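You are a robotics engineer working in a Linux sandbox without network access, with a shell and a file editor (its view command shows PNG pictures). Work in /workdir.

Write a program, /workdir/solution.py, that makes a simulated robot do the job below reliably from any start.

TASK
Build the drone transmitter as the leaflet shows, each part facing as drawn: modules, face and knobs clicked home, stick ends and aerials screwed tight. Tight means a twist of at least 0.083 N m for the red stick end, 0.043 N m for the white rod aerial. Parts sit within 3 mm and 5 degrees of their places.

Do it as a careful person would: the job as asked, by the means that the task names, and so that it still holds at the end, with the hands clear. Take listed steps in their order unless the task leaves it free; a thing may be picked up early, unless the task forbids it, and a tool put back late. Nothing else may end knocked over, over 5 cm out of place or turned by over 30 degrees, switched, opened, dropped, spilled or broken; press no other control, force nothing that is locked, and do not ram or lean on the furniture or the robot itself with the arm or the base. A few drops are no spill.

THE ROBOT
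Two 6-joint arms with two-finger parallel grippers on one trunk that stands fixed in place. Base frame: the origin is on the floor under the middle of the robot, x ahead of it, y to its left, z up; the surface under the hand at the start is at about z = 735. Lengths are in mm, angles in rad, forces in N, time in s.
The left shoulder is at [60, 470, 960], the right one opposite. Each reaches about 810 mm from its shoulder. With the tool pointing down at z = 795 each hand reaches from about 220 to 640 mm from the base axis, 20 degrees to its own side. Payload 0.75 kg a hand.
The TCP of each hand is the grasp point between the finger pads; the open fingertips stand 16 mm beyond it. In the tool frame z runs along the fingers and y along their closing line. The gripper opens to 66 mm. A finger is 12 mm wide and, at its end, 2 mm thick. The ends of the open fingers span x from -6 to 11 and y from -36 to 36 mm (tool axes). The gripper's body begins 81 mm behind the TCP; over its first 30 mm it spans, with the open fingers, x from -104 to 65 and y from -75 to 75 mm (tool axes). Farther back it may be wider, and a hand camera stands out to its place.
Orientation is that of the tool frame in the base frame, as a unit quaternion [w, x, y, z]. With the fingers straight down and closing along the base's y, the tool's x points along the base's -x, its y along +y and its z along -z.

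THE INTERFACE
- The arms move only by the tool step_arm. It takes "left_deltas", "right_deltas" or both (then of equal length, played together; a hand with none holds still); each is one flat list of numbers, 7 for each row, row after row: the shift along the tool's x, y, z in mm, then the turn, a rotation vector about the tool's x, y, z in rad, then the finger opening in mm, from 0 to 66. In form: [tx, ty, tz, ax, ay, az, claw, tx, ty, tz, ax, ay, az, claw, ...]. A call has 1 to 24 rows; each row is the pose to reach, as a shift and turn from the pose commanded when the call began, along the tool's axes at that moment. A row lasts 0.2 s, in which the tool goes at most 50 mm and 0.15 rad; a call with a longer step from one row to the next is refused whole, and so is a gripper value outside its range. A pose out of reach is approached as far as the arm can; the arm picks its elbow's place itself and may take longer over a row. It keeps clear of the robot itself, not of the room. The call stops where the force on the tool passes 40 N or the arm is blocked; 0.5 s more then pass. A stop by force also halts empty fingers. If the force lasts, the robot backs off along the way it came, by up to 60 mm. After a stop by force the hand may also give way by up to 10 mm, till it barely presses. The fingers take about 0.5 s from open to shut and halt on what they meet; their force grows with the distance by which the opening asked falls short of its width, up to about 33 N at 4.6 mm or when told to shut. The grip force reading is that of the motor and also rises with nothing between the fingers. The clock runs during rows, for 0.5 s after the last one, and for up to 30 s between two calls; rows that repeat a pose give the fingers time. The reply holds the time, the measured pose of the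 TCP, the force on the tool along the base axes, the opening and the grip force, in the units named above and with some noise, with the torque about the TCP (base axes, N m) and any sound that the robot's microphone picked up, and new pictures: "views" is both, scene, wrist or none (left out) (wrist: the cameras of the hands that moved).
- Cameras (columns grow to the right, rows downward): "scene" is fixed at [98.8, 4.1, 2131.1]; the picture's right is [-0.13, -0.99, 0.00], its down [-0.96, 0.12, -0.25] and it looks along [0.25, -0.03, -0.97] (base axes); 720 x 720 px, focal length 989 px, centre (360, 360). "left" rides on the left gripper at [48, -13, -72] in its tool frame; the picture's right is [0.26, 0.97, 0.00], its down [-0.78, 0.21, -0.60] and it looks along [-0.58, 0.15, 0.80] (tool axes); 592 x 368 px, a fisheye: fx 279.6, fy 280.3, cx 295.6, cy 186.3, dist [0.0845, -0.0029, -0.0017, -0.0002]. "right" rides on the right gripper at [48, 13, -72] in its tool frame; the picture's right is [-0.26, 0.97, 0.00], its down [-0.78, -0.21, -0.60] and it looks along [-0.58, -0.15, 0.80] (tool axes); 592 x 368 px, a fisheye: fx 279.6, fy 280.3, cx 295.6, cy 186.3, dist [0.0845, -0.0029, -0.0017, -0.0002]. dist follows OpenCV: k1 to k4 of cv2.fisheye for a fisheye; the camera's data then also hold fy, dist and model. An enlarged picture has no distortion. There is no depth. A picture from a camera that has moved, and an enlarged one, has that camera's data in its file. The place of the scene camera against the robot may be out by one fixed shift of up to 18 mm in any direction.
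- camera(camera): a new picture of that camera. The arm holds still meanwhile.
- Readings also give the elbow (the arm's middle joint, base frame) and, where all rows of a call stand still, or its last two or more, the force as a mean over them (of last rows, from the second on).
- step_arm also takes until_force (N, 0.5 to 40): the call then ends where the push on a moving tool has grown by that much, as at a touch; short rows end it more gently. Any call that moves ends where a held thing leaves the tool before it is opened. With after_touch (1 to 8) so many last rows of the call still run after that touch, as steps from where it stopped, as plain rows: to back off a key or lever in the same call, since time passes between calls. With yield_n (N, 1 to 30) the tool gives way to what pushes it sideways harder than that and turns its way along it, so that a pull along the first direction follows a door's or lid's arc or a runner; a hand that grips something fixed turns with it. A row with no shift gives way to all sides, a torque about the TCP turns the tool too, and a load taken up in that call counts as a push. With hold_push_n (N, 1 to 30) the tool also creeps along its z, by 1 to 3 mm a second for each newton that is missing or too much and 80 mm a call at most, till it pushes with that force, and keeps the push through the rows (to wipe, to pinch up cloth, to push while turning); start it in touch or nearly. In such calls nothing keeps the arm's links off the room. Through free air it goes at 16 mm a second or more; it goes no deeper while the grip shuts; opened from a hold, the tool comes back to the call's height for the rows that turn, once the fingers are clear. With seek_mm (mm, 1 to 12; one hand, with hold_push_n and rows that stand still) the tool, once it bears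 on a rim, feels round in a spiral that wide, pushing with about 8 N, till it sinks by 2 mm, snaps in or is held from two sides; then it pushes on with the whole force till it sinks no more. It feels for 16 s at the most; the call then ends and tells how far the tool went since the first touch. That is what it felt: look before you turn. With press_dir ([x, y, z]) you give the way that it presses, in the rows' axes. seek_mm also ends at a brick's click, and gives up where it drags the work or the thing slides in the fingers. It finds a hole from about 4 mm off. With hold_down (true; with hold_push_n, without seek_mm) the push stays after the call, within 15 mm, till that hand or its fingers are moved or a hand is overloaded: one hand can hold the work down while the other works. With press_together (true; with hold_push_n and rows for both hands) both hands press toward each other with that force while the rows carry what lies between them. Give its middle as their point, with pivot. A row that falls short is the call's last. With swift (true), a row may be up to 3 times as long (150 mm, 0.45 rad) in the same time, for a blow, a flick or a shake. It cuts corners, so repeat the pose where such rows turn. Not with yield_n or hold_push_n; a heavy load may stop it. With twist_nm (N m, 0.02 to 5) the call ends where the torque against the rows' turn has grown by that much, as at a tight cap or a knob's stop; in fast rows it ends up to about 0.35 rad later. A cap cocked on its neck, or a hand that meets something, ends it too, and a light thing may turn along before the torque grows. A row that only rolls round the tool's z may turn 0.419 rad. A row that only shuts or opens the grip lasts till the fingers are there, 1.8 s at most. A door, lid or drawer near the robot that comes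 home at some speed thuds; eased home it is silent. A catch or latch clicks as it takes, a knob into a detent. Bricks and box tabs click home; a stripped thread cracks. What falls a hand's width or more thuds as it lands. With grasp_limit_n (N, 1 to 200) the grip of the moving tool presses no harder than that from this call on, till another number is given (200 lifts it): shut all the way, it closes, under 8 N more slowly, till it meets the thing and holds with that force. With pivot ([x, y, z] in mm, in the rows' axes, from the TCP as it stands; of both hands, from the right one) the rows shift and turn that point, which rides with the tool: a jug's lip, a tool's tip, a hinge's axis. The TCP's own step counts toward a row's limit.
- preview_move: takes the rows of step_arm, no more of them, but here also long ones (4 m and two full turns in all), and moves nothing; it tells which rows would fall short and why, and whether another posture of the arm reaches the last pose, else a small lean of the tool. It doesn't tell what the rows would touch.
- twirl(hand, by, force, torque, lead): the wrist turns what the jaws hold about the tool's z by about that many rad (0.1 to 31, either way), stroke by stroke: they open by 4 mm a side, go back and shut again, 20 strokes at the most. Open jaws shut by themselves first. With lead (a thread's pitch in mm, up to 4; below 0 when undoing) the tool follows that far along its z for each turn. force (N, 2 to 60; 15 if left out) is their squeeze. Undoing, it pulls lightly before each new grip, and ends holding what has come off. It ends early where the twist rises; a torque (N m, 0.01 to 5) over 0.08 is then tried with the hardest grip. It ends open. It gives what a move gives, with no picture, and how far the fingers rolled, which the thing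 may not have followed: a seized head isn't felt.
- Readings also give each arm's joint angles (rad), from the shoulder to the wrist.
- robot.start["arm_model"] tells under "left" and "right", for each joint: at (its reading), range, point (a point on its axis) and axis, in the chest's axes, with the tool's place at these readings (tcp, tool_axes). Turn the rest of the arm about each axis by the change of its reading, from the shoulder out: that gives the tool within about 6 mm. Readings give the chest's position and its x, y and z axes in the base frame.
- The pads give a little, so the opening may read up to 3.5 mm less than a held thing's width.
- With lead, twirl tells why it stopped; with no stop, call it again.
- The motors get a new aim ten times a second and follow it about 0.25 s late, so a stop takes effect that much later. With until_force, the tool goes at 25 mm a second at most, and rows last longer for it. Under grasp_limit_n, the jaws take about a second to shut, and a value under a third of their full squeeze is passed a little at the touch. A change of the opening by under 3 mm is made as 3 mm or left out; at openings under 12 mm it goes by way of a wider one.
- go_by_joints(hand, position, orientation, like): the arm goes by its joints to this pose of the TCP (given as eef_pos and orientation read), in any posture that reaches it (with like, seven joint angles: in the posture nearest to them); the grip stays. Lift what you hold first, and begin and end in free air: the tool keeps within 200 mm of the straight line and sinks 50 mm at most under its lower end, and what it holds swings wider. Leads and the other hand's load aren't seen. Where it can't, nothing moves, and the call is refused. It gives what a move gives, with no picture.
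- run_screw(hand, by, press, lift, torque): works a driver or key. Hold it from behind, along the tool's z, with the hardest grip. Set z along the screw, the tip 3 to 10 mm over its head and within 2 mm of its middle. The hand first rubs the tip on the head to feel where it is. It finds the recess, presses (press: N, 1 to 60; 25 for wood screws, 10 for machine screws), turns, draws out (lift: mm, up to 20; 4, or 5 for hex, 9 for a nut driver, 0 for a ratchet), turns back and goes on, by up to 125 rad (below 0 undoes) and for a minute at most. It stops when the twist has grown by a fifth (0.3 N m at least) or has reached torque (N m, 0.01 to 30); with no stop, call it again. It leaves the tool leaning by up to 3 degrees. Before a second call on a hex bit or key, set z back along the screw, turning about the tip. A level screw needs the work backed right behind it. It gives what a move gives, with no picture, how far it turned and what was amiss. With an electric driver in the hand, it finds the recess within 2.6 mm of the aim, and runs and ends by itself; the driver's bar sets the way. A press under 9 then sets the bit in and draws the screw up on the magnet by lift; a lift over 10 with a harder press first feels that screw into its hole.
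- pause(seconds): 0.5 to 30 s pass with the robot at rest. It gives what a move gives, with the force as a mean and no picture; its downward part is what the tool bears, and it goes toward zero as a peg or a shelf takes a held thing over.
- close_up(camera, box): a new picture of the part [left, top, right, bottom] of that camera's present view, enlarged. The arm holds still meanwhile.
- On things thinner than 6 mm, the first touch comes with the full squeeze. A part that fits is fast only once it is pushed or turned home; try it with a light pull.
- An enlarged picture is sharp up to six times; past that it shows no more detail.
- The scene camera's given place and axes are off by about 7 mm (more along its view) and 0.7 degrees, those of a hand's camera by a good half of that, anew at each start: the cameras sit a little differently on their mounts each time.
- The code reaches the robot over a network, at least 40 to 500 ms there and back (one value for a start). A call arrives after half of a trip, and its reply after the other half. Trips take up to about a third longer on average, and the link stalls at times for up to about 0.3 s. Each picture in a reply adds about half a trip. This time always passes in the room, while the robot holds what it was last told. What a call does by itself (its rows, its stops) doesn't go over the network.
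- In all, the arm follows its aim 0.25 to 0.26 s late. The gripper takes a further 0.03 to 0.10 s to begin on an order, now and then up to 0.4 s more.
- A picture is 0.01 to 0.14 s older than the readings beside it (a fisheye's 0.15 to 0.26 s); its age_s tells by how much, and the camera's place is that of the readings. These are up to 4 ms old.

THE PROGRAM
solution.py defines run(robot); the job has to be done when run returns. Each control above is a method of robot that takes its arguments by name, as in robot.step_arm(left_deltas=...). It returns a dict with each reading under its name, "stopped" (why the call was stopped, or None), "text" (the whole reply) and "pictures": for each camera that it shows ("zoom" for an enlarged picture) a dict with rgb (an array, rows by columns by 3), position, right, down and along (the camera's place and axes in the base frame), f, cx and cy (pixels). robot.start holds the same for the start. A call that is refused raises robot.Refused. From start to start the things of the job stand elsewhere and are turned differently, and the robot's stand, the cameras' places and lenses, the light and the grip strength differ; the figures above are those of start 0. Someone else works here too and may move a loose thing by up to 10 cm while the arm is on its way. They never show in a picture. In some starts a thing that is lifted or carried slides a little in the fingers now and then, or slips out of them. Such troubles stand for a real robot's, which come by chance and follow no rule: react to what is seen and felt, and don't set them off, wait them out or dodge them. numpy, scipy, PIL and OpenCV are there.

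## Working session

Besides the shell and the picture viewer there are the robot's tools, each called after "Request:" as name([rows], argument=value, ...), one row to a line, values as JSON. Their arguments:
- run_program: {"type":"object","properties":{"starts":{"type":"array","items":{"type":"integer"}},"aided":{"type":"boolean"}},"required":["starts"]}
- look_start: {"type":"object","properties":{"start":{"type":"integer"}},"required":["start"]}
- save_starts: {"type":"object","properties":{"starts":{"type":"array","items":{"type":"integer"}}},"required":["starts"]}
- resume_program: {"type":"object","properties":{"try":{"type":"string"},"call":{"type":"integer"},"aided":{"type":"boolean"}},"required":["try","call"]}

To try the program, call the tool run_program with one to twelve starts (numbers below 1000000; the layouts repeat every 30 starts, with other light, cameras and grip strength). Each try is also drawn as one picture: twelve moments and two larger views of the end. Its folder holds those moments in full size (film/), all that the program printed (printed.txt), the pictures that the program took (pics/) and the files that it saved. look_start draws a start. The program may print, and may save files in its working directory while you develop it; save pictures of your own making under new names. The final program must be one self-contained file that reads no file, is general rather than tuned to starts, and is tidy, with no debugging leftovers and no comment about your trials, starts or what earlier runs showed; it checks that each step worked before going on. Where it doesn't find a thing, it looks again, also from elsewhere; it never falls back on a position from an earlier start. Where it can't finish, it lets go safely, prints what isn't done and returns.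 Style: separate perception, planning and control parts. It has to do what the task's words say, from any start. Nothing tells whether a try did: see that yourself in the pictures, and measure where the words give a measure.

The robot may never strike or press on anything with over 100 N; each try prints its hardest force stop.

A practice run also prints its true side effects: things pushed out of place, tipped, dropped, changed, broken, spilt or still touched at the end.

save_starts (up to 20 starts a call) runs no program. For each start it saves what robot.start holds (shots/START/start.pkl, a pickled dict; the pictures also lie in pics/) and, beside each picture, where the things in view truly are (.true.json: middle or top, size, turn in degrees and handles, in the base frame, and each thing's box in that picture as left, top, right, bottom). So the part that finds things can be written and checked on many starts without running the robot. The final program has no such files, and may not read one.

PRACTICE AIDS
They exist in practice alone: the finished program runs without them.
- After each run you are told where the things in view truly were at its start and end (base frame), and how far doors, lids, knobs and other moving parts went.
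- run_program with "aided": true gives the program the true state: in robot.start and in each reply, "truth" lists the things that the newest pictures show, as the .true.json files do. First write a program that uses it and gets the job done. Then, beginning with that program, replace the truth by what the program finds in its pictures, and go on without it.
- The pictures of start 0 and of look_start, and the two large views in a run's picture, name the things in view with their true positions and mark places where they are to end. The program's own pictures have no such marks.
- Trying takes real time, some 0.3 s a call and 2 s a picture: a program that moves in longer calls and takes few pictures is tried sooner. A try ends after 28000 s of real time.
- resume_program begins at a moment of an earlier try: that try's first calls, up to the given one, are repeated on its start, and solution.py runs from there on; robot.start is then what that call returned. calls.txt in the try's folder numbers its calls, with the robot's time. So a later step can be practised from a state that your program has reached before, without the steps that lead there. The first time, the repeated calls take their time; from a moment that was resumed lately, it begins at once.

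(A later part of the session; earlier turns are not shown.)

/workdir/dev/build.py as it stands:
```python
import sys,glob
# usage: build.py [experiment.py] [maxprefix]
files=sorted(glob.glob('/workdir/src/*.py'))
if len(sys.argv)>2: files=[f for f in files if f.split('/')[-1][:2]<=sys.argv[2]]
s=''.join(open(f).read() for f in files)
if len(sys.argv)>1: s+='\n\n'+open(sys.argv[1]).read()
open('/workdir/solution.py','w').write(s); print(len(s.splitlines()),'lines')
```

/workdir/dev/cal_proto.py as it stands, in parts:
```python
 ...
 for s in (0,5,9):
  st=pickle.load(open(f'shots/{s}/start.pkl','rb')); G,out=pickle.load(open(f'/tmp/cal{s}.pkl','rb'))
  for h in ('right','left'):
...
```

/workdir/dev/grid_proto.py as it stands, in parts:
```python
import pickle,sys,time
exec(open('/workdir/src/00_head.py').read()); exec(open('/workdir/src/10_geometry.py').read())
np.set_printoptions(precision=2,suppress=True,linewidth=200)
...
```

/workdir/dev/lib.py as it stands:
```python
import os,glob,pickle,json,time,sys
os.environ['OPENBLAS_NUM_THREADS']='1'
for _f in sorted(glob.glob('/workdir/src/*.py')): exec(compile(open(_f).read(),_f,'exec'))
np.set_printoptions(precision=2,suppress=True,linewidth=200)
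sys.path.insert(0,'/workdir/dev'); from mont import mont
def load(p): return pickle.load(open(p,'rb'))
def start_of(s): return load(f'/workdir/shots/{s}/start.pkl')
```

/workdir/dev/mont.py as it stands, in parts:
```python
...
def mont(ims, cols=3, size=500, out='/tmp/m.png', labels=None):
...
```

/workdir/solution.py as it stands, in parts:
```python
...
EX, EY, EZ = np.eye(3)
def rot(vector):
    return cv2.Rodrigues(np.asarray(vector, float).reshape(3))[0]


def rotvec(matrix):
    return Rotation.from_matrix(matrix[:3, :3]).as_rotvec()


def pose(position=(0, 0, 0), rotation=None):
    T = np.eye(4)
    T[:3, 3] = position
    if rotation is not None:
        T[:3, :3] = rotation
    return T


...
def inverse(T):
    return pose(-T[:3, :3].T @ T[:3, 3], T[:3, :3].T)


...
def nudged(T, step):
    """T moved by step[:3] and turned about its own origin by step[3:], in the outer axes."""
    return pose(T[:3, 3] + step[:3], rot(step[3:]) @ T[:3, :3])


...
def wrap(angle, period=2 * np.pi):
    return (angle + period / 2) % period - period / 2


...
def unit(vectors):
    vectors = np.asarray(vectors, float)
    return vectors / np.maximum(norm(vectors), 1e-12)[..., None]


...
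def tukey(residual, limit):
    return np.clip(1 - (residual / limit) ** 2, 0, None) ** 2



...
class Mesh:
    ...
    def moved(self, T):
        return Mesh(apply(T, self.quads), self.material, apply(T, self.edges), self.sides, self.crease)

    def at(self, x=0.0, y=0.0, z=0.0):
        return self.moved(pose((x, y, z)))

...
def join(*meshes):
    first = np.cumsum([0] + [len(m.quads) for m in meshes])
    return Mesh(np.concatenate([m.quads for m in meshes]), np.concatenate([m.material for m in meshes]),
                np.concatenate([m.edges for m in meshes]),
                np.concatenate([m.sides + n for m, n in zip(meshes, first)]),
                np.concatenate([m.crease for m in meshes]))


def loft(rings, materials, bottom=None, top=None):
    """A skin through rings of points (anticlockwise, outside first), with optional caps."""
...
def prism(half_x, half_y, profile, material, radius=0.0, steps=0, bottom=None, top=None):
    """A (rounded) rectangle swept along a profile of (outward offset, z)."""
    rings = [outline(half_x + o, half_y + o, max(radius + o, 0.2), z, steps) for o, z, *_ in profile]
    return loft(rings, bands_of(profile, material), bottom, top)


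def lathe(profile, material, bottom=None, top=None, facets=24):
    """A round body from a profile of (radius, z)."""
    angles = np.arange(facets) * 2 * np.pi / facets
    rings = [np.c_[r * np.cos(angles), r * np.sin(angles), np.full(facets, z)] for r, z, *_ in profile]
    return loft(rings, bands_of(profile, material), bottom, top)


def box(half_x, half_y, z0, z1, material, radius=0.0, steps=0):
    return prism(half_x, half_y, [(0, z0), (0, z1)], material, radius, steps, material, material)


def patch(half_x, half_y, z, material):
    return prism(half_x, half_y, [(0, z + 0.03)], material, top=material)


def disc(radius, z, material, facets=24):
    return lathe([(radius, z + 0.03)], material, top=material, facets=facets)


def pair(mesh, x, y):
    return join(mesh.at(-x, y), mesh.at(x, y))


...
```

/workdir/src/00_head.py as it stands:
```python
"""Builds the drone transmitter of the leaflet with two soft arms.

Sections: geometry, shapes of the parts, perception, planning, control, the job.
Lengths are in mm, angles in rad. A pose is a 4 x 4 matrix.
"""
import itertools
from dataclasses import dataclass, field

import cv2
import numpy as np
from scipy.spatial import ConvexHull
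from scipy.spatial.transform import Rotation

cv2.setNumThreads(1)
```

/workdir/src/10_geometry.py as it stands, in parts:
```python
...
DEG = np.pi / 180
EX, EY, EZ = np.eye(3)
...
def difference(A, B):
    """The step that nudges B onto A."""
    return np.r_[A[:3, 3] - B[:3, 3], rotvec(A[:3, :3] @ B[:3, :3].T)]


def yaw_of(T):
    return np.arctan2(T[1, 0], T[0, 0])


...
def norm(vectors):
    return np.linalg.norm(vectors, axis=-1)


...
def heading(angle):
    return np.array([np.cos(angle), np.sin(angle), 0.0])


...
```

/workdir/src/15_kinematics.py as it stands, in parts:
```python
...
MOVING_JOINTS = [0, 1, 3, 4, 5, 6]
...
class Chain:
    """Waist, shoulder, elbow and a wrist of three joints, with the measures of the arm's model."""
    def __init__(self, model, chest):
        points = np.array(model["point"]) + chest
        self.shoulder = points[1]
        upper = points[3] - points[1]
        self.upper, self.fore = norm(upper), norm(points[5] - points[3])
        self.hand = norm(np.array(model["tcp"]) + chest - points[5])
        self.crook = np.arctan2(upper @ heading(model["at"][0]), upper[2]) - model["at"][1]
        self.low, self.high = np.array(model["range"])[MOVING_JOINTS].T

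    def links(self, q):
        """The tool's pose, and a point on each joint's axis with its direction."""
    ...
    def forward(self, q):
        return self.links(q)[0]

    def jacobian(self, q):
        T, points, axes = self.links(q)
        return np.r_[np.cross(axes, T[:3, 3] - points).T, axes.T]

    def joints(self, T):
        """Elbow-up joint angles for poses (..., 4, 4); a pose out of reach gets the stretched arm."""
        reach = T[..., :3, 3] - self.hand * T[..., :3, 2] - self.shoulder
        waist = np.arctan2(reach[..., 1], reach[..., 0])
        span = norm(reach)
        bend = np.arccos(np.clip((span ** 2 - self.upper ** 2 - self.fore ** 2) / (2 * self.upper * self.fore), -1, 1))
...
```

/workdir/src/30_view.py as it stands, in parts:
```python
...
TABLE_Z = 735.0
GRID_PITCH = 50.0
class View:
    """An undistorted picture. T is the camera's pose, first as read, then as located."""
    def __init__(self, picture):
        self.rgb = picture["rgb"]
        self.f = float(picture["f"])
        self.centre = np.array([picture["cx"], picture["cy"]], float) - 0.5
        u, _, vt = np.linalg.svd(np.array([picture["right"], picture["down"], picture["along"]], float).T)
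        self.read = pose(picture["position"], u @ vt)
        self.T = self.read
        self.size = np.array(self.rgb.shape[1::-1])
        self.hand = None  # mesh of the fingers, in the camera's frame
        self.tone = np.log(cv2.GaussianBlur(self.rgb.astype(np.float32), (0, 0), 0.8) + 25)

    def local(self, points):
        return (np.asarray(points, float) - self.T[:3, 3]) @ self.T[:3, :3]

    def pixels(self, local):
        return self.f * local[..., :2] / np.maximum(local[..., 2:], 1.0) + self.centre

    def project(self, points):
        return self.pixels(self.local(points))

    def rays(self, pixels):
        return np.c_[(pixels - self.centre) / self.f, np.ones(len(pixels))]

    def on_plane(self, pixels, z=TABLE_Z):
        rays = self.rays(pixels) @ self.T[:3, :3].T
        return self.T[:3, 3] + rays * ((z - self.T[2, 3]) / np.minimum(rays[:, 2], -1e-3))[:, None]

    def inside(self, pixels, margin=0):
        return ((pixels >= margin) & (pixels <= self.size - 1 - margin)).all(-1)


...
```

```bash
cd /workdir; python3 - <<'E'
import re
p='src/15_kinematics.py'; s=open(p).read()
s=s.replace('''        self.crook = np.arctan2(upper @ heading(model["at"][0]), upper[2]) - model["at"][1]
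        self.low, self.high = np.array(model["range"])[MOVING_JOINTS].T
''','''        mirror = np.sign(model["axis"][0][2])
        self.signs = np.array([mirror, 1, 1, mirror, 1, mirror])
        self.crook = np.arctan2(upper @ heading(mirror * model["at"][0]), upper[2]) - model["at"][1]
        self.low, self.high = np.array(model["range"])[MOVING_JOINTS].T
''')
open(p,'w').write(s)
E
python3 - <<'E'
exec(open('/workdir/dev/lib.py').read())
np.set_printoptions(precision=1,suppress=True,linewidth=200)
def skew(v): return np.array([[0,-v[2],v[1]],[v[2],0,-v[0]],[-v[1],v[0],0]])
for s in (0,5,9):
  st=start_of(s); G,out=load(f'dev/cal{s}.pkl')
  for h in ('right','left'):
    ch=Chain(st['arm_model'][h],np.array([0,0,960.]))
    O=[o for o in out if o['hand']==h]
    Q=np.array([np.array(o['q'])[MOVING_JOINTS]*ch.signs for o in O]); Q2=np.array([ch.joints(o['tool']) for o in O])
    for mode in (0,1,2):
      A=[];b=[];Js=[];play=np.zeros(6); idx=[]
      for i,(o,q) in enumerate(zip(O,Q2)):
        if i: play=np.clip(play+(q-Q2[i-1])/0.003,-1,1)
        if o['n']<500: continue
        T,P,Ax=ch.links(q); J=ch.jacobian(q); R=T[:3,:3]; Z=np.zeros((3,3))
        def tq(X,i): return np.cross(X-P[i],-EZ)@Ax[i]/400
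        tau=np.array([tq(T[:3,3]-T[:3,2]*120,i) for i in range(6)])
        tau2=np.array([tq(P[2],1),tq(P[3],1),tq(P[3],2),tq(T[:3,3]+T[:3,0]*100,3),tq(T[:3,3]+T[:3,0]*100,4)])
        A.append(np.c_[J,J[:,1:5]*tau[1:5],np.r_[np.c_[R,Z],np.c_[Z,R]],np.r_[np.c_[np.eye(3),-skew(T[:3,3]-[450,0,735])],np.c_[Z,np.eye(3)]],J*play*(mode>0),J[:,[1,1,2,3,4]]*tau2*(mode>1)]); b.append(difference(o['true'],o['tool'])); Js.append(J); idx.append(i)
      A=np.array(A);b=np.array(b); W=np.array([1,1,1,200,200,200.])
      pri=np.r_[[.05]*6,[.02]*4,[4]*3,[.01]*3,[5]*3,[.02]*3,[.005]*6,[.02]*5]
      w=np.ones(len(b))
      for it in range(5):
        M=(A*W[:,None]*w[:,None,None]).reshape(-1,A.shape[2]); x=np.linalg.solve(M.T@M+np.diag(1/pri**2),M.T@(b*W*w[:,None]).ravel())
        r=b-A@x; w=1.0*(norm(r*W)<12)
      r=r[w>0]; rq=np.array([np.linalg.solve(J,e) for J,e in zip(np.array(Js)[w>0],r)])
      print(s,h,mode,len(r),'resid',r.std(0)*[1,1,1,1e3,1e3,1e3],'joint',rq.std(0)*1e3,'play',x[22:28]*1e3,'flex',x[6:10]*1e3,x[28:]*1e3)
      if s==0 and h=='right' and mode==0:
        for i in range(1,24): print('   ',(Q2[idx[i]]-Q2[idx[i]-1])*1e3,rq[i]*1e3,O[idx[i]]['tag'])
E
```

```text
0 right 0 48 resid [0.8 1.3 0.4 2.1 1.9 5.3] joint [3.2 4.1 7.2 2.1 4.6 4.6] play [0. 0. 0. 0. 0. 0.] flex [ 1.8 30.8 10.  -1.9] [0. 0. 0. 0. 0.]
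    [-10.8   5.7 -11.3  32.8  25.8 -18.1] [ 2.2  0.6  0.2 -5.5 -1.5  2.7] small
    [ -0.2  -1.1   9.1   6.4 -30.3  -5.7] [ 0.4  0.7 -3.8 -1.2  4.1  1.4] small
    [ -5.5   7.2 -11.9  12.3   3.1  19.3] [ 0.7 -1.4  2.3 -1.3 -0.9  0.6] small
    [ 416.1 -164.3  240.1  -52.4  -48.5    3.3] [-3.9 -0.6  2.9  2.6 -2.9 -1.5] grid
    [-397.7 -464.8  625.    18.2 -200.7  -20.6] [ 5.1  4.  -7.3 -1.4  3.4  0.7] grid
    [-431.7  260.  -349.5   -1.8   95.2    8.2] [-1.   0.2  0.3 -0.8 -2.  -2. ] grid
    [ 492.4 -111.3  224.5  -18.5  -84.2   10.5] [-8.1  0.5  0.   0.3  0.2 -3. ] grid
    [-379.7  316.9 -558.8   10.5  204.9   -7.3] [ 2.6 -3.9  6.3 -0.4 -2.5 -1.4] grid
    [ -5.2  47.5 -59.3 -21.3  38.4  -1.7] [-0.6 -0.2 -0.1  0.6 -1.8 -0.7] small
    [-11.7  40.5 -63.4 -15.1  54.3 -20.6] [-0.   0.7  0.   0.1 -2.1  2.6] small
    [ 13.6   0.1   4.5 -36.2 -40.4  11.6] [-1.9  0.1 -2.6  2.8  2.8 -1.2] small
    [ 667.9 -310.   532.    54.9 -190.7   24.9] [-1.2 -0.9  3.8 -1.1 -3.1  1.6] grid
    [ -58.   301.8 -458.3   13.4   99.4   -9.6] [ 0.  -5.7  9.8  0.9 -5.  -0.3] grid
    [  -5.7 -488.9  806.8   -0.1 -289.3   -3.5] [ -0.2   8.3 -14.4  -0.2   8.8  -0.1] grid
    [-117.1    3.8  -64.7    0.7   41.4    3.7] [ 3.  -3.1  6.5  0.8 -2.2 -3.1] grid
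    [-530.1  281.1 -497.1    7.1  217.7  519.7] [ 1.  -1.5  3.  -0.9 -2.6 -2.8] grid
    [ 10.3   0.7  -0.4 -10.9  -9.4  61.7] [-2.1  2.3 -3.3  0.3  0.5 -3.6] small
    [-18.3   3.2 -23.9  21.7  29.7 -13.3] [ 3.3  0.9  0.5 -5.8 -1.7  1.2] small
    [ -5.4   3.  -21.2  -5.7   9.6   2.4] [-0.8 -3.1  5.3  0.6 -6.9 -1.2] small
    [669.8  97.1  30.  -22.9 -96.4  20.5] [-5.1 -6.3 11.   1.2 -5.5 -4.5] grid
    [-499.9 -290.7  322.6   36.5  -51.5  201.5] [ 6.8  2.7 -3.  -2.1  0.5 -3.6] grid
    [  432.2   171.3  -218.7   -43.6    44.  -2623.7] [ 0.5  1.4 -0.  -0.6 -0.7  7.7] grid
    [-496.8 -258.9  410.1   25.  -121.4 1806.1] [ 7.1  4.1 -6.4 -0.8  4.3  0.8] grid
0 right 1 48 resid [0.8 1.1 0.4 1.7 1.9 3.3] joint [2.6 3.6 6.2 1.8 3.9 3.3] play [-2.4 -1.2 -1.6 -0.5 -0.7 -2.7] flex [ 1.6 22.8  9.8  1.1] [0. 0. 0. 0. 0.]
0 right 2 48 resid [0.8 1.1 0.4 1.7 1.8 2.9] joint [2.6 3.6 6.2 1.6 3.9 2.8] play [-2.3 -1.1 -1.5 -0.2 -0.7 -2.2] flex [ 3.8 14.5  2.7 -2.5] [ 4.4 -5.7 13.3 22.6 16.1]
0 left 0 48 resid [0.9 0.8 0.5 1.6 1.9 5. ] joint [2.4 3.4 5.6 2.  3.8 5.1] play [0. 0. 0. 0. 0. 0.] flex [ 2.2 12.3 11.1  3.5] [0. 0. 0. 0. 0.]
0 left 1 48 resid [0.8 0.7 0.5 1.4 1.9 4.3] joint [1.9 3.  5.2 1.7 3.6 4.5] play [-1.6 -1.  -1.1 -0.8 -0.  -1.7] flex [0.8 9.4 5.6 4.3] [0. 0. 0. 0. 0.]
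0 left 2 48 resid [0.8 0.7 0.5 1.4 2.  3.7] joint [1.9 3.1 5.3 1.6 3.8 3.7] play [-1.5 -1.  -1.1 -0.4  0.  -1.2] flex [-1.1  5.2 -3.6 -0.5] [ 0.2  1.6  7.2 25.9 18.4]
5 right 0 48 resid [0.4 0.5 0.3 1.5 1.5 1.9] joint [1.4 2.  3.4 1.7 2.5 2.3] play [0. 0. 0. 0. 0. 0.] flex [-0.  12.1  7.5  5.1] [0. 0. 0. 0. 0.]
5 right 1 48 resid [0.4 0.4 0.2 1.3 1.5 1.4] joint [1.3 1.9 3.1 1.5 2.4 2. ] play [-0.6 -0.4 -0.7 -0.6 -0.  -1. ] flex [-0.5  8.5  4.6  7.3] [0. 0. 0. 0. 0.]
5 right 2 48 resid [0.3 0.4 0.2 1.3 1.5 1.3] joint [1.3 1.9 3.1 1.5 2.4 1.9] play [-0.6 -0.4 -0.7 -0.5  0.  -0.8] flex [1.4 7.2 2.2 5.9] [ 1.5 -2.7 -0.1  9.5  5.2]
5 left 0 48 resid [0.4 0.4 0.3 1.3 1.3 1.4] joint [1.3 1.7 3.1 1.5 2.4 2.3] play [0. 0. 0. 0. 0. 0.] flex [0.9 6.8 2.  0.2] [0. 0. 0. 0. 0.]
5 left 1 48 resid [0.4 0.3 0.3 1.2 1.3 1.3] joint [1.2 1.5 2.8 1.4 2.2 2.1] play [-0.5 -0.3 -0.7 -0.2 -0.2 -0.5] flex [0.  3.6 0.6 0.5] [0. 0. 0. 0. 0.]
5 left 2 48 resid [0.4 0.3 0.3 1.3 1.3 1.2] joint [1.2 1.5 2.8 1.5 2.3 2.1] play [-0.5 -0.4 -0.8 -0.1 -0.2 -0.4] flex [ 0.5  1.7 -2.1  0.8] [-3.1  2.1  2.5  5.2  1.4]
9 right 0 48 resid [0.6 0.7 0.4 1.7 1.7 3.1] joint [2.1 2.4 4.2 2.  2.7 3.2] play [0. 0. 0. 0. 0. 0.] flex [ 0.6 21.1  6.3  4.6] [0. 0. 0. 0. 0.]
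9 right 1 48 resid [0.5 0.7 0.4 1.6 1.6 2.1] joint [1.9 2.2 3.7 1.8 2.4 2.6] play [-1.3 -0.5 -1.1 -0.4 -0.5 -1.5] flex [-0.1 14.2  5.3  6.7] [0. 0. 0. 0. 0.]
9 right 2 48 resid [0.5 0.7 0.4 1.5 1.5 1.9] joint [1.9 2.2 3.7 1.7 2.5 2.4] play [-1.2 -0.5 -1.1 -0.2 -0.4 -1.2] flex [ 4.6 10.7  0.9  3.7] [-0.2 -3.8  1.1 15.1 10.1]
9 left 0 34 resid [0.8 0.8 0.4 2.7 2.4 4. ] joint [2.8 3.6 5.8 2.9 4.3 5.3] play [0. 0. 0. 0. 0. 0.] flex [2.5 1.4 9.  4.3] [0. 0. 0. 0. 0.]
9 left 1 34 resid [0.7 0.8 0.4 2.7 2.2 3.1] joint [2.4 3.4 5.6 2.7 4.2 4.7] play [-1.4 -0.6 -1.1 -0.8 -0.3 -1.7] flex [ 1.  -3.4  6.7  3.7] [0. 0. 0. 0. 0.]
9 left 2 34 resid [0.7 0.8 0.4 2.7 2.3 2.9] joint [2.5 3.4 5.6 2.8 4.3 4.5] play [-1.4 -0.6 -1.1 -0.7 -0.1 -1.5] flex [-0.1 -2.5  2.7  1.4] [ 0.8  1.4 -2.9 14.3  5.6]
```

```bash
cd /workdir; sed -e "s#/tmp/cal#/workdir/dev/cal#" dev/cal_proto.py > /tmp/cp.py; OPENBLAS_NUM_THREADS=1 python3 /tmp/cp.py | grep -A1 outl | cut -c1-260; python3 - <<'E'
exec(open('/workdir/dev/lib.py').read())
np.set_printoptions(precision=1,suppress=True,linewidth=200)
for s in (0,5,9):
  G,out=load(f'dev/cal{s}.pkl'); print(s,yaw_of(G)/DEG,G[:2,3])
  for h in ('right','left'):
    d=np.array([difference(o['cam'],o['read']) for o in out if o['hand']==h and o['n']>500])/[1,1,1,DEG,DEG,DEG]; print(h,d.mean(0),d.min(0),d.max(0))
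E
```

```text
0 right 48 outl [] fk [0.51 0.65 0.68] dq [-0.15 -0.4  -1.6   2.32 -1.72 -2.19] flex [ 0.1   1.76  0.58 -0.11] tool [-1.67  0.45  6.67] [ 0.16 -0.16 -0.09] base [-1.21 -2.07 -3.35] [0.17 0.17 0.19]
   mean [ 4.36  7.16 -6.85  3.09 -0.77  1.65] resid [0.82 1.32 0.43 0.12 0.11 0.3 ] joint [0.18 0.24 0.41 0.12 0.26 0.26] minN [1985, 2190, 2270]
--
0 left 48 outl [] fk [0.62 0.76 0.62] dq [ 0.57 -0.44 -0.5  -3.86  1.54  0.93] flex [0.13 0.7  0.65 0.19] tool [-1.06 -5.96 -0.66] [ 0.12 -0.59 -0.04] base [ 1.75 -4.11 -4.56] [ 0.21 -0.03  0.62]
   mean [-2.17  1.66 -1.16  3.47 -1.18 -0.43] resid [0.91 0.81 0.53 0.09 0.11 0.28] joint [0.14 0.2  0.32 0.11 0.22 0.29] minN [1873, 1919, 1969]
5 right 48 outl [] fk [0.52 0.69 0.87] dq [ 0.68 -0.27 -0.86 -0.41 -1.15  4.08] flex [0.   0.69 0.43 0.29] tool [-2.59 -2.29  1.93] [-0.    0.34  0.16] base [-1.35 -2.9  -4.74] [-0.02  0.34  0.56]
   mean [ 7.15  2.79 -2.39  0.57 -1.21 -2.84] resid [0.4  0.46 0.27 0.08 0.09 0.11] joint [0.08 0.11 0.19 0.1  0.15 0.13] minN [1506, 1518, 1523]
5 left 48 outl [] fk [0.54 0.61 0.93] dq [ 0.13  0.2  -0.56 -0.47 -0.73  1.65] flex [0.05 0.39 0.12 0.02] tool [-1.45  2.14  0.77] [ 0.    0.01 -0.07] base [-2.6   0.14 -0.72] [ 0.06 -0.21  1.05]
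   mean [-2.95 -2.71 -1.96 -0.01 -1.03  2.46] resid [0.42 0.38 0.28 0.07 0.08 0.08] joint [0.08 0.09 0.18 0.09 0.14 0.13] minN [1513, 1549, 1739]
9 right 48 outl [] fk [0.65 0.75 1.03] dq [ 1.05 -0.1  -1.36 -2.15 -1.11  0.04] flex [0.03 1.21 0.36 0.28] tool [0.13 2.13 6.17] [-0.17  0.13  0.  ] base [-0.33 -0.43 -3.98] [-0.04  0.1   0.18]
   mean [ 5.27  4.86 -6.81 -0.84 -2.2   1.85] resid [0.6  0.73 0.41 0.1  0.1  0.18] joint [0.12 0.14 0.24 0.12 0.15 0.18] minN [921, 1257, 1359]
9 left 39 outl [ 7 12 14 15 26] fk [0.56 0.85 0.87] dq [ 1.71 -0.37 -0.19 -4.5  -1.71 -2.25] flex [0.14 0.09 0.52 0.25] tool [ 2.42 -0.59 -4.81] [ 0.18 -0.03  0.09] base [-2.45 -0.53 -5.8 ] [0.49 0.21 0.97]
   mean [-0.58 -4.23  3.12  2.63 -3.64 -4.74] resid [0.81 0.8  0.42 0.16 0.14 0.23] joint [0.16 0.2  0.33 0.17 0.25 0.3 ] minN [170, 185, 337]
0 1.1342082565369922 [-4.5 -6.5]
right [ 3.4  2.5 -7.8  3.1 -0.8  1.7] [ -1.2  -0.6 -10.6   2.3  -2.2   0.4] [ 7.   6.4 -4.2  3.8  1.5  2.5]
left [-3.6 -2.5 -1.   3.5 -1.2 -0.4] [-11.6  -7.5  -8.4   2.5  -2.4  -1.5] [5.9 4.3 3.7 4.8 0.6 1. ]
5 1.1383077291085244 [-4.  -8.6]
right [ 5.5  3.5 -3.   0.6 -1.2 -2.8] [-2.6 -3.  -4.6 -0.3 -2.  -3.2] [10.8  6.2  0.2  2.1 -0.2 -2.5]
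left [-4.8 -3.6 -2.4 -0.  -1.   2.5] [-7.8 -8.1 -3.7 -0.6 -1.5  2.1] [-2.2  2.8  0.   0.7 -0.7  2.7]
9 0.6540163023534084 [-2.7 -4.3]
right [ 2.6  5.  -7.9 -0.8 -2.2  1.9] [ -3.4   1.7 -10.2  -1.7  -2.7   1.2] [ 5.9  7.6 -5.   0.2 -1.7  2.6]
left [-4.  -9.2  2.3  2.7 -3.6 -4.7] [-10.3 -53.7  -3.    0.9  -4.5  -5.7] [ 1.8 46.   7.5  4.5 -2.8 -3.3]
```

```bash
cd /workdir; python3 - <<'E'
exec(open('/workdir/dev/lib.py').read())
L=[e for e in load('runs/005_start9/log.pkl') if e['kind']=='pic' and e['tag']=='grid']
l=[e for e in L if e['cam']=='left']; r=[e for e in L if e['cam']=='right']
mont([l[0]['pic']['rgb'],l[7]['pic']['rgb'],r[3]['pic']['rgb']],3,592)
E
```

```text
(no output)
```

View /tmp/m.png

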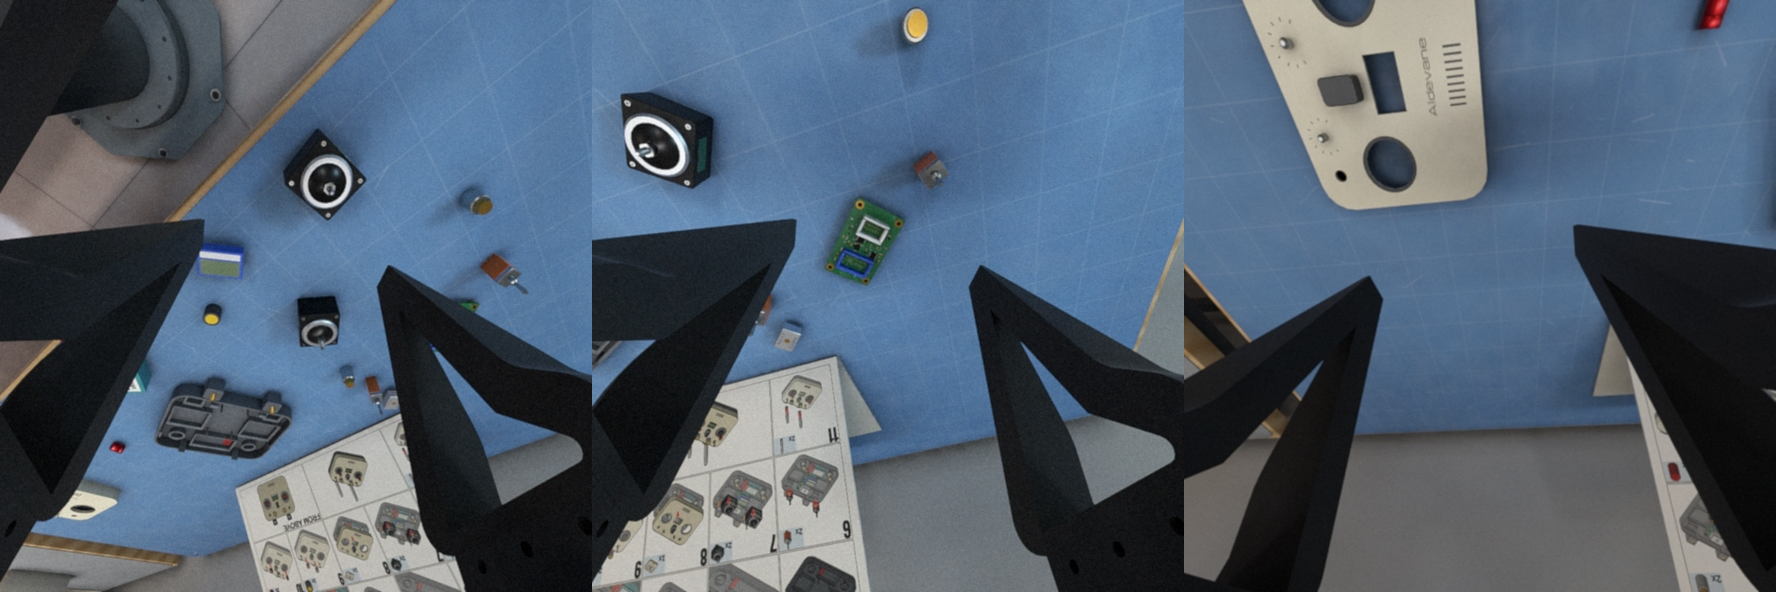

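```bash
cd /workdir
cat > src/25_parts.py <<'E'


def pocket(half_x, half_y, floor, rim, wall, chamfer, material):
    profile = [(wall, floor), (wall, rim), (chamfer, rim), (0, rim - chamfer), (0, floor)]
    return prism(half_x, half_y, profile, material)


def base_mesh():
    floor = 6.0
    pin = lathe([(1.6, floor), (1.6, 16.4), (0.8, 20)], "grey", top="grey", facets=10)
    return join(
        prism(85, 70, [(0, 0), (0, 19.8), (-3, 19.8), (-3, floor)], "grey", 22, 5, "grey", "grey"),
        pair(pocket(22.35, 20.35, floor, 13.9, 3.2, 1.5, "grey"), 52, 8),
        pair(pocket(9.35, 7.35, floor, 13.9, 3.2, 1.5, "grey"), 56, 51),
        pocket(29.35, 15.35, floor, 13.9, 3.2, 1.5, "grey").at(0, -47),
        patch(5.5, 14.1, floor, "red").at(23, -47),
        pair(lathe([(11.5, floor), (11.5, 13.6), (9.5, 13.6), (8.3, 11), (8.3, floor)], "grey"), 56, -43),
        pair(pin, 18.5, 47), pair(pin, 18.5, -19),
        pair(box(11, 10, 0, 18.8, "grey", 3.2, 3), 40, 81),
        pair(lathe([(2.8, 18.8), (2.8, 25.9), (1.3, 27.8)], "brass", top="brass", facets=16), 40, 81),
        pair(box(6.1, 1.6, floor, 25.6, "grey"), 32, 65.3),
        pair(box(6.5, 1.6, floor, 25.6, "grey"), 39.6, -65.3),
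        pair(box(1.7, 6, floor, 25.6, "grey"), 80.5, -24))


def face_mesh():
    top = 19.0
    bezel = [(21.4, top), (21.4, top + 0.05), (18.9, top + 0.05), (18.9, top + 0.03)]
    return join(
        box(85, 70, 0, top, "cream", 22, 5),
        pair(lathe(bezel, "dark", top="open", facets=32), 52, 8),
        pair(disc(4.4, top, "open", 16), 56, 51),
        patch(16.7, 10.6, top, "open").at(0, -4),
        box(7.8, 11.8, top, 32.7, "dark", 2.8, 2).at(0, 25),
        pair(lathe([(2.95, top), (2.95, 24.9), (1.3, 26.9)], "steel", top="steel", facets=16), 27, 52),
        *[patch(0.7, 6, top, "dark").at(4 * k, -53) for k in range(-4, 5)])


def battery_mesh():
    return join(box(29, 14.95, 0, 23.5, "teal", 3, 3), box(5.3, 15, 0, 23.6, "red", 3, 3).at(23.75),
                patch(20.1, 10.2, 23.6, "white").at(-4.9))


def board_mesh():
    under, top = 8.4, 9.9
    foot = join(lathe([(3.6, 0), (3.6, under)], "brass", bottom="brass", facets=12),
                lathe([(3.6, top + 0.03), (1.7, top + 0.03)], "brass", top="bore", facets=12))
    return join(
        box(22.85, 38, under, top, "green", 1.9, 2), pair(foot, 18.5, 33), pair(foot, 18.5, -33),
        pocket(12.2, 7.2, top, 15.9, 2.8, 1.2, "blue").at(0, -18),
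        pocket(9.15, 6.15, top, 15.9, 2.8, 1.2, "white").at(0, 19))


def display_mesh():
    under, top = 6.2, 18.6
    return join(box(12, 6.5, 0, under, "black"), box(18.9, 12.85, under, top, "blue"),
                patch(16.6, 7.6, top, "lcd").at(0, 3.4), patch(16.6, 2.9, top, "white").at(0, -8.5))


def radio_mesh():
    under, top = 6.3, 16.8
    return join(box(9, 5.7, 0, under, "black"), box(14.85, 9.85, under, top, "steel"),
                lathe([(2.6, top), (2.6, 17.7)], "brass", top="brass", facets=16))


def motor_mesh():
    return join(lathe([(8, 0), (8, 18.9), (7, 20.1)], "steel", "steel", "steel"),
                lathe([(5.5, 20.6), (5.5, 26)], "brass", "brass", "brass"))


def toggle_mesh():
    lever = [(3.2, 28.4), (3.2, 35.8), (1.25, 36.9), (2.15, 49.9), (1.2, 52.3)]
    return join(prism(8.8, 6.9, [(0, 0), (0, 24.6), (0, 28.4, "steel")], "orange", bottom="orange", top="steel"),
                lathe(lever, "steel", top="steel", facets=16))


def stick_mesh():
    top = 28.6
    screw = disc(1.55, top, "steel", 10)
    gimbal = [(18, top), (18, 31.9), (16.5, 33.5), (13.3, 33.5), (10.3, 36.1, "black"), (4, 38)]
    return join(
        box(21.75, 19.75, 0, top, "black", 1.2, 2),
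        patch(11, 6.1, 0, "label").moved(pose((0, -19.75, 16.6), rot(EX * np.pi / 2))),
        pair(screw, 18, 16), pair(screw, 18, -16),
        lathe(gimbal, "steel", top="black", facets=32),
        lathe([(3.8, 38), (3.8, 43.5)], "steel", top="steel", facets=12),
        lathe([(1.95, 43.5), (1.95, 51.2), (0.4, 53.7)], "steel", top="steel", facets=12))


def knob_mesh():
    return join(lathe([(8.7, 0), (8.7, 15.2)], "black", "black", "dark"), disc(6.25, 15.2, "yellow"),
                disc(3.5, 0, "bore", 12).moved(pose(rotation=rot(EX * np.pi))))


def cap_mesh():
    profile = [(3.3, 0), (6.15, 0), (6.15, 11.8), (5.85, 12.1), (6.15, 12.4), (6.15, 18)]
    return lathe(profile, "ruby", "bore", "ruby")


def aerial_mesh():
    profile = [(6.95, 0), (6.95, 13.2), (6.95, 60, "white"), (5.6, 91), (3, 95.3)]
    return lathe(profile, "brass", "brass", "white")


def holder_mesh():
    return box(45, 20, 0, 10, "steel", 4, 3)


def finger_mesh(side):
    """One finger in the tool's frame, with the gripper shut."""
    sections = [(-84, -17, 23, 8, 27.5), (-64, -19, 25, 8, 27.5), (-54, -26.1, 26.2, 7, 28.2),
                (-44, -23, 23, 6, 25.2), (-35, -19.5, 18.4, 5, 24.4), (FINGERTIP, -1.7, 8.2, 0.05, 1.8)]
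    rings = []
    for z, x0, x1, inner, outer in sections:
        y0, y1 = sorted((side * inner, side * outer))
        rings.append([(x1, y1, z), (x0, y1, z), (x0, y0, z), (x1, y0, z)])
    return loft(rings, ["finger"] * 5, "finger", "finger")


FINGERTIP = 16.0
FULL_GAP = 66.0
FINGERS = {side: finger_mesh(side) for side in (-1, 1)}


def fingers_mesh(gap):
    return join(*[mesh.at(y=side * gap / 2) for side, mesh in FINGERS.items()])
E
python3 - <<'E'
p='src/15_kinematics.py'; s=open(p).read()
s=s.replace('''        self.signs = np.array([mirror, 1, 1, mirror, 1, mirror])
''','')
s=s.replace('''    def jacobian(self, q):
        T, points, axes = self.links(q)
        return np.r_[np.cross(axes, T[:3, 3] - points).T, axes.T]
''','''    def jacobian(self, q):
        T, points, axes = self.links(q)
        return np.r_[np.cross(axes, T[:3, 3] - points).T, axes.T]

    def load(self, q):
        """The lever of the hand's weight about each joint, in units of the upper arm."""
        T, points, axes = self.links(q)
        return (np.cross(T[:3, 3] - 120 * T[:3, 2] - points, -EZ) * axes).sum(1) / self.upper
''')
s+='''

def carried(step_at, to):
    """The matrix that takes a nudge about one point to the same motion as a nudge about another."""
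    M = np.eye(6)
    M[:3, 3:] = np.cross(EX * 0 + np.eye(3), to - step_at).T
    return M


class Calibration:
    """Where the tool truly is for the joints as read: a Kalman filter fed by pictures of the mat.

    Its state holds the stand's place on the mat, the joints' offsets, their sag under load, their play,
    a shift of the tool, and a part of the joints' error that fades as the arm moves on.
    """

    STAND, OFFSET, SAG, PLAY, TOOL, DRIFT = (slice(6 * k, 6 * k + 6) for k in range(6))
    SPREAD = np.r_[[20, 20, 4, 0.004, 0.004, 0.03], [0.015, 0.01, 0.02, 0.05, 0.03, 0.05],
                   [0, 0.012, 0.008, 0.004, 0.004, 0], [0.001] * 6, [0.7] * 3, [0.003] * 3, [0.0025] * 6]

    def __init__(self, chain, q):
        self.chain, self.q = chain, q
        self.state, self.cov = np.zeros(36), np.diag(self.SPREAD ** 2)
        self.state[self.PLAY] = -0.001
        self.slack = np.zeros(6)  # which side of its play each joint lies on

    def track(self, q):
        travel = q - self.q
        keep = np.ones(36)
        keep[self.DRIFT] = np.exp(-np.abs(travel) / 0.15 - 0.002)
        self.state *= keep
        self.cov = self.cov * np.outer(keep, keep) + np.diag((1 - keep ** 2) * self.SPREAD ** 2)
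        self.slack = np.clip(self.slack + travel / 0.002, -1, 1)
        self.q = q

    def stand(self):
        middle = pose(self.chain.shoulder * (1, 0, 1) + (350, 0, -200))
        return nudged(middle, self.state[self.STAND]) @ inverse(middle), middle[:3, 3]

    def error(self, q):
        x = self.state
        return x[self.OFFSET] + x[self.SAG] * self.chain.load(q) + x[self.PLAY] * self.slack + x[self.DRIFT]

    def tool(self, q):
        return self.stand()[0] @ self.chain.forward(q + self.error(q)) @ nudged(np.eye(4), self.state[self.TOOL])

    def true_joints(self, T):
        """The true joint angles for true poses (..., 4, 4) of the tool."""
        return self.chain.joints(inverse(self.stand()[0]) @ T @ inverse(nudged(np.eye(4), self.state[self.TOOL])))

    def joints(self, T):
        """The joint readings at which the tool truly has the pose T."""
        true = self.true_joints(T)
        return true - self.error(true - self.state[self.OFFSET])

    def slopes(self, point):
        """How the tool is nudged about a point by each number of the state."""
        stand, middle = self.stand()
        T = self.tool(self.q)
        J = np.kron(np.eye(2), stand[:3, :3]) @ self.chain.jacobian(self.q + self.error(self.q))
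        at_tool = np.c_[carried(middle, T[:3, 3]), J, J * self.chain.load(self.q), J * self.slack,
                        np.kron(np.eye(2), T[:3, :3]), J]
        return carried(T[:3, 3], point) @ at_tool

    def camera(self, mount):
        """The pose of a camera on the tool, and its covariance."""
        T = self.tool(self.q) @ mount
        A = self.slopes(T[:3, 3])
        return T, A @ self.cov @ A.T

    def learn(self, mount, measured, information):
        """Takes in a measured pose of the camera; information may be blind in some directions."""
        before = self.state.copy()
        for _ in range(3):
            T = self.tool(self.q) @ mount
            A = self.slopes(T[:3, 3])
            gain = self.cov @ A.T @ np.linalg.solve(np.eye(6) + information @ A @ self.cov @ A.T, information)
            self.state = before + gain @ (difference(measured, T) + A @ (self.state - before))
        cov = self.cov - gain @ A @ self.cov
        self.cov = (cov + cov.T) / 2
'''
s=s.replace("np.cross(EX * 0 + np.eye(3), to - step_at).T","np.cross(np.eye(3), to - step_at).T")
open(p,'w').write(s)

p='src/30_view.py'; s=open(p).read()
s=s.replace('''        self.tone = np.log(cv2.GaussianBlur(self.rgb.astype(np.float32), (0, 0), 0.8) + 25)
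''','''        self.tone = np.log(cv2.GaussianBlur(self.rgb.astype(np.float32), (0, 0), 0.8) + 25)

    @cached_property
    def colour(self):
        """Each pixel's brightness, redness and greenness against blue, on a log scale."""
        smooth = np.log(cv2.GaussianBlur(self.rgb.astype(np.float32), (0, 0), 1.3) + 8)
        return cv2.transform(smooth, np.array([[1 / 3, 1 / 3, 1 / 3], [1, 0, -1], [0, 1, -1]]))

    @cached_property
    def mat_colour(self):
        bright, red, green = self.colour[::4, ::4].reshape(-1, 3).T
        likely = (red < -0.3) & (red > -1.1) & (green < -0.08) & (green > -0.5) & (bright > np.log(55))
        if likely.sum() < 200:
            return np.array([4.9, -0.65, -0.3])
        return np.array([np.median(channel[likely]) for channel in (bright, red, green)])

    @cached_property
    def mat(self):
        bright, red, green = cv2.split(self.colour - self.mat_colour.astype(np.float32))
        return (np.abs(red) < 0.22) & (np.abs(green - 0.45 * red) < 0.08) & (bright > -0.8)
''')
open(p,'w').write(s)
p='src/00_head.py'; s=open(p).read()
s=s.replace("from dataclasses import dataclass, field\n","from dataclasses import dataclass, field\nfrom functools import cached_property\n")
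open(p,'w').write(s)
E
cat > src/35_grid.py <<'E'


def ridge_points(image, valid):
    """Points on thin bright lines that run about down an image: column, row and slope."""
    smooth = cv2.GaussianBlur(image, (0, 0), 1.3, sigmaY=5)
    ridge, twist = -cv2.Sobel(smooth, -1, 2, 0)[::3], cv2.Sobel(smooth, -1, 1, 1)[::3]
    valid = cv2.erode(valid, np.ones((19, 9), np.uint8))[::3] > 0
    if valid.sum() < 500:
        return np.zeros((3, 0))
    strong = valid & (ridge > 4.2 * np.median(np.abs(ridge[valid])))
    row, column = np.nonzero(strong[:, 1:-1] & (ridge[:, 1:-1] > ridge[:, :-2]) & (ridge[:, 1:-1] >= ridge[:, 2:]))
    before, middle, after = (ridge[row, column + k] for k in range(3))
    turn, power = (cv2.blur(ridge * x * valid, (5, 7))[row, column + 1] for x in (twist, ridge))
    return np.array([column + 1 + 0.5 * (before - after) / (before - 2 * middle + after), 3 * row, turn / power])


def grid_lines(view):
    """Bits of the mat's lines: their rays, the normals of their planes of sight, and the axis that they cross."""
    height = view.T[2, 3] - TABLE_Z
    corners = view.on_plane(np.array([(0, 0), (0, 1), (1, 0), (1, 1)]) * view.size)[:, :2]
    low = np.maximum(corners.min(0), view.T[:2, 3] - 1.4 * height)
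    high = np.minimum(corners.max(0), view.T[:2, 3] + 1.4 * height)
    step = 1.1 * height / view.f
    to_world = np.array([[step, 0, low[0]], [0, step, low[1]], [0, 0, TABLE_Z]])
    to_camera = view.T[:3, :3].T @ (to_world - np.outer(view.T[:3, 3], EZ))
    to_picture = np.array([[view.f, 0, view.centre[0]], [0, view.f, view.centre[1]], EZ]) @ to_camera
    size = tuple(np.clip((high - low) / step, 32, 1100).astype(int).tolist())
    top, valid = (cv2.warpPerspective(image, to_picture, size, flags=cv2.INTER_LINEAR | cv2.WARP_INVERSE_MAP)
                  for image in (np.log(view.rgb[..., :2].sum(2, dtype=np.float32) + 10), view.mat.astype(np.uint8)))
    rays, normals, axes = [], [], []
    for axis, images in enumerate(((top, valid), (top.T.copy(), valid.T.copy()))):
        across, along, slope = ridge_points(*images)
        one, order = np.ones(len(across)), [axis, 1 - axis, 2]
        ray = np.c_[across, along, one][:, order] @ to_camera.T
        rays.append(unit(ray))
        normals.append(unit(np.cross(ray, np.c_[slope, one, 0 * one][:, order] @ to_camera.T)))
        axes.append(np.full(len(across), axis))
    return np.concatenate(rays), np.concatenate(normals), np.concatenate(axes)


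def rough_grid_pose(T, rays, normals, axes):
    """The camera's turn from the lines' directions, then its place from their spacing."""
    R, lines = T[:3, :3], np.eye(3)[1 - axes]
    for limit in (0.25, 0.2, 0.15, 0.1, 0.07, 0.05, 0.05):
        planes = normals @ R.T
        miss, J = (planes * lines).sum(1), np.cross(planes, lines)
        weighted = J.T * tukey(miss, limit)
        R = rot(-np.linalg.solve(weighted @ J + 0.5 * np.eye(3), weighted @ miss + 0.5 * rotvec(R @ T[:3, :3].T))) @ R
    down = rays @ R.T
    spread = -down[np.arange(len(axes)), axes] / down[:, 2]
    heights = T[2, 3] - TABLE_Z + np.arange(-20.0, 21)
    waves = np.exp(2j * np.pi * (T[axes, 3] + np.outer(heights, spread)) / GRID_PITCH) * down[:, 2] ** 2
    phases = np.array([waves[:, axes == axis].sum(1) for axis in (0, 1)])
    best = np.abs(phases).sum(0).argmax()
    return pose((*T[:2, 3] - np.angle(phases[:, best]) * GRID_PITCH / (2 * np.pi), TABLE_Z + heights[best]), R)


def locate_on_grid(view, cov):
    """The camera's pose by the grid and the information on it, or None. cov belongs to view.T."""
    rough = np.trace(cov[3:, 3:]) > (0.8 * DEG) ** 2
    rays, normals, axes = grid_lines(view)
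    if len(axes) < 60:
        return None
    T = rough_grid_pose(view.T, rays, normals, axes) if rough else view.T
    prior, index = np.linalg.inv(cov), np.arange(len(axes))
    for limit in (12, 8, 5, 3, 2, 1.5, 1.2, 1.2):
        down, height = rays @ T[:3, :3].T, T[2, 3] - TABLE_Z
        by_shift = np.eye(3)[axes]
        by_shift[:, 2] = -down[index, axes] / down[:, 2]
        by_ray = by_shift * (-height / down[:, 2:])
        scale = view.f / rays[:, 2] / norm((by_ray @ T[:3, :3])[:, :2])
        miss = wrap(T[axes, 3] + height * by_shift[:, 2], GRID_PITCH) * scale
        J = np.c_[by_shift, np.cross(down, by_ray)] * scale[:, None]
        weights = tukey(miss, limit) / limit ** 2
        information, pull = (J.T * weights) @ J, -(J.T * weights) @ miss
        T = nudged(T, np.linalg.solve(information + prior, pull + prior @ difference(view.T, T)))
    found = np.bincount(axes[weights > 0], minlength=2)
    if found.sum() < max(60, 0.3 * len(axes)) or (rough and found.min() < 100):
        return None
    return T, information
E
cat > /tmp/t.py <<'E'
exec(open('/workdir/dev/lib.py').read())
np.set_printoptions(precision=1,suppress=True,linewidth=200)
def tool_of(r,h):
    q=r[h+'_orientation']; return pose(r[h+'_eef_pos'],Rotation.from_quat(list(q[1:])+[q[0]]).as_matrix())
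for s in (0,5,9):
  st=start_of(s); L=[e for e in load(f'runs/005_start{s}/log.pkl') if e['kind']=='pic' and e['tag'] in('grid','small')]
  for h in ('right','left'):
    ch=Chain(st['arm_model'][h],np.array([0,0,960.])); M=inverse(tool_of(st,h))@View(st['pictures'][h]).read
    cal=Calibration(ch,ch.joints(tool_of(st,h))); cal.cov[24:27,24:27]=np.eye(3)*16; E=[]; t=time.time(); fails=0; N=[]
    for e in L:
        if e['cam']!=h: continue
        v=View(e['pic']); cal.track(ch.joints(v.read@inverse(M))); v.T,cov=cal.camera(M); T0=v.T
        r=locate_on_grid(v,cov)
        if r is None: fails+=1; continue
        cal.learn(M,*r); E.append(difference(r[0],T0)*[1,1,1,1e3,1e3,1e3]); N.append(np.sqrt(np.diag(np.linalg.inv(r[1]))))
        d=difference(cal.camera(M)[0],r[0])
        if norm(d[:3])>0.5: print('  post',d*[1,1,1,1e3,1e3,1e3])
    E=np.array(E); print(s,h,'fails',fails,'%.0f ms'%((time.time()-t)/len(E)*1e3),'first',E[0],E[1],'rms',np.sqrt((E[5:]**2).mean(0)),'max',np.abs(E[5:]).max(0),'sd',np.median(N,0)*[10,10,10,1e4,1e4,1e4])
E
python3 /tmp/t.py
```

```text
0 right fails 0 31 ms first [  3.2  -1.5  -8.8  57.  -13.3  12.4] [ 0.7  1.2 -0.5 -1.3 -3.8  2.5] rms [1.  1.5 0.6 2.1 2.2 4.9] max [ 3.6  4.6  1.3  6.7  4.8 12.4] sd [1.9 2.  1.3 5.8 7.6 3. ]
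0 left fails 0 31 ms first [  7.8  -2.   -0.7  48.2 -35.1 -33.1] [-1.7 -1.6 -0.1  0.2  2.1 -6. ] rms [1.2 1.  0.6 1.8 2.6 4.6] max [ 4.5  3.9  1.5  6.  10.5 10.6] sd [1.9 2.1 1.4 6.4 7.9 3.3]
5 right fails 0 29 ms first [  5.9   4.6  -3.8   8.4 -19.5 -71.4] [ 0.2  0.6 -0.3 -0.6  1.7  0.4] rms [0.5 0.5 0.4 1.6 1.6 1.7] max [1.4 1.2 1.4 5.  3.9 5. ] sd [2.1 2.2 1.5 6.2 7.3 3.3]
5 left fails 0 27 ms first [  5.7  -2.7  -2.3  -4.8 -18.5  22. ] [-0.8 -0.2 -0.2  0.3  2.9  1. ] rms [0.6 0.6 0.4 1.3 1.2 1.4] max [2.6 1.4 1.2 3.8 3.1 3.8] sd [2.  2.2 1.6 6.8 7.1 3.1]
9 right fails 0 28 ms first [  2.6   4.9  -9.2 -13.2 -38.2  13.6] [-1.1  1.1  0.  -4.9 -1.   2.9] rms [0.6 0.8 0.6 1.6 2.1 2.7] max [2.  2.4 1.8 4.3 7.  5.5] sd [2.2 2.1 1.6 6.2 7.8 3.3]
9 left fails 0 27 ms first [   4.3   -2.     2.    24.   -67.8 -101.6] [-1.7 -0.6 -0.5 -0.3  2.4 -4.4] rms [0.9 1.1 0.6 1.5 2.6 3.6] max [2.4 4.5 1.5 3.1 7.4 9.5] sd [2.4 2.6 1.5 8.2 9.  3.6]
```

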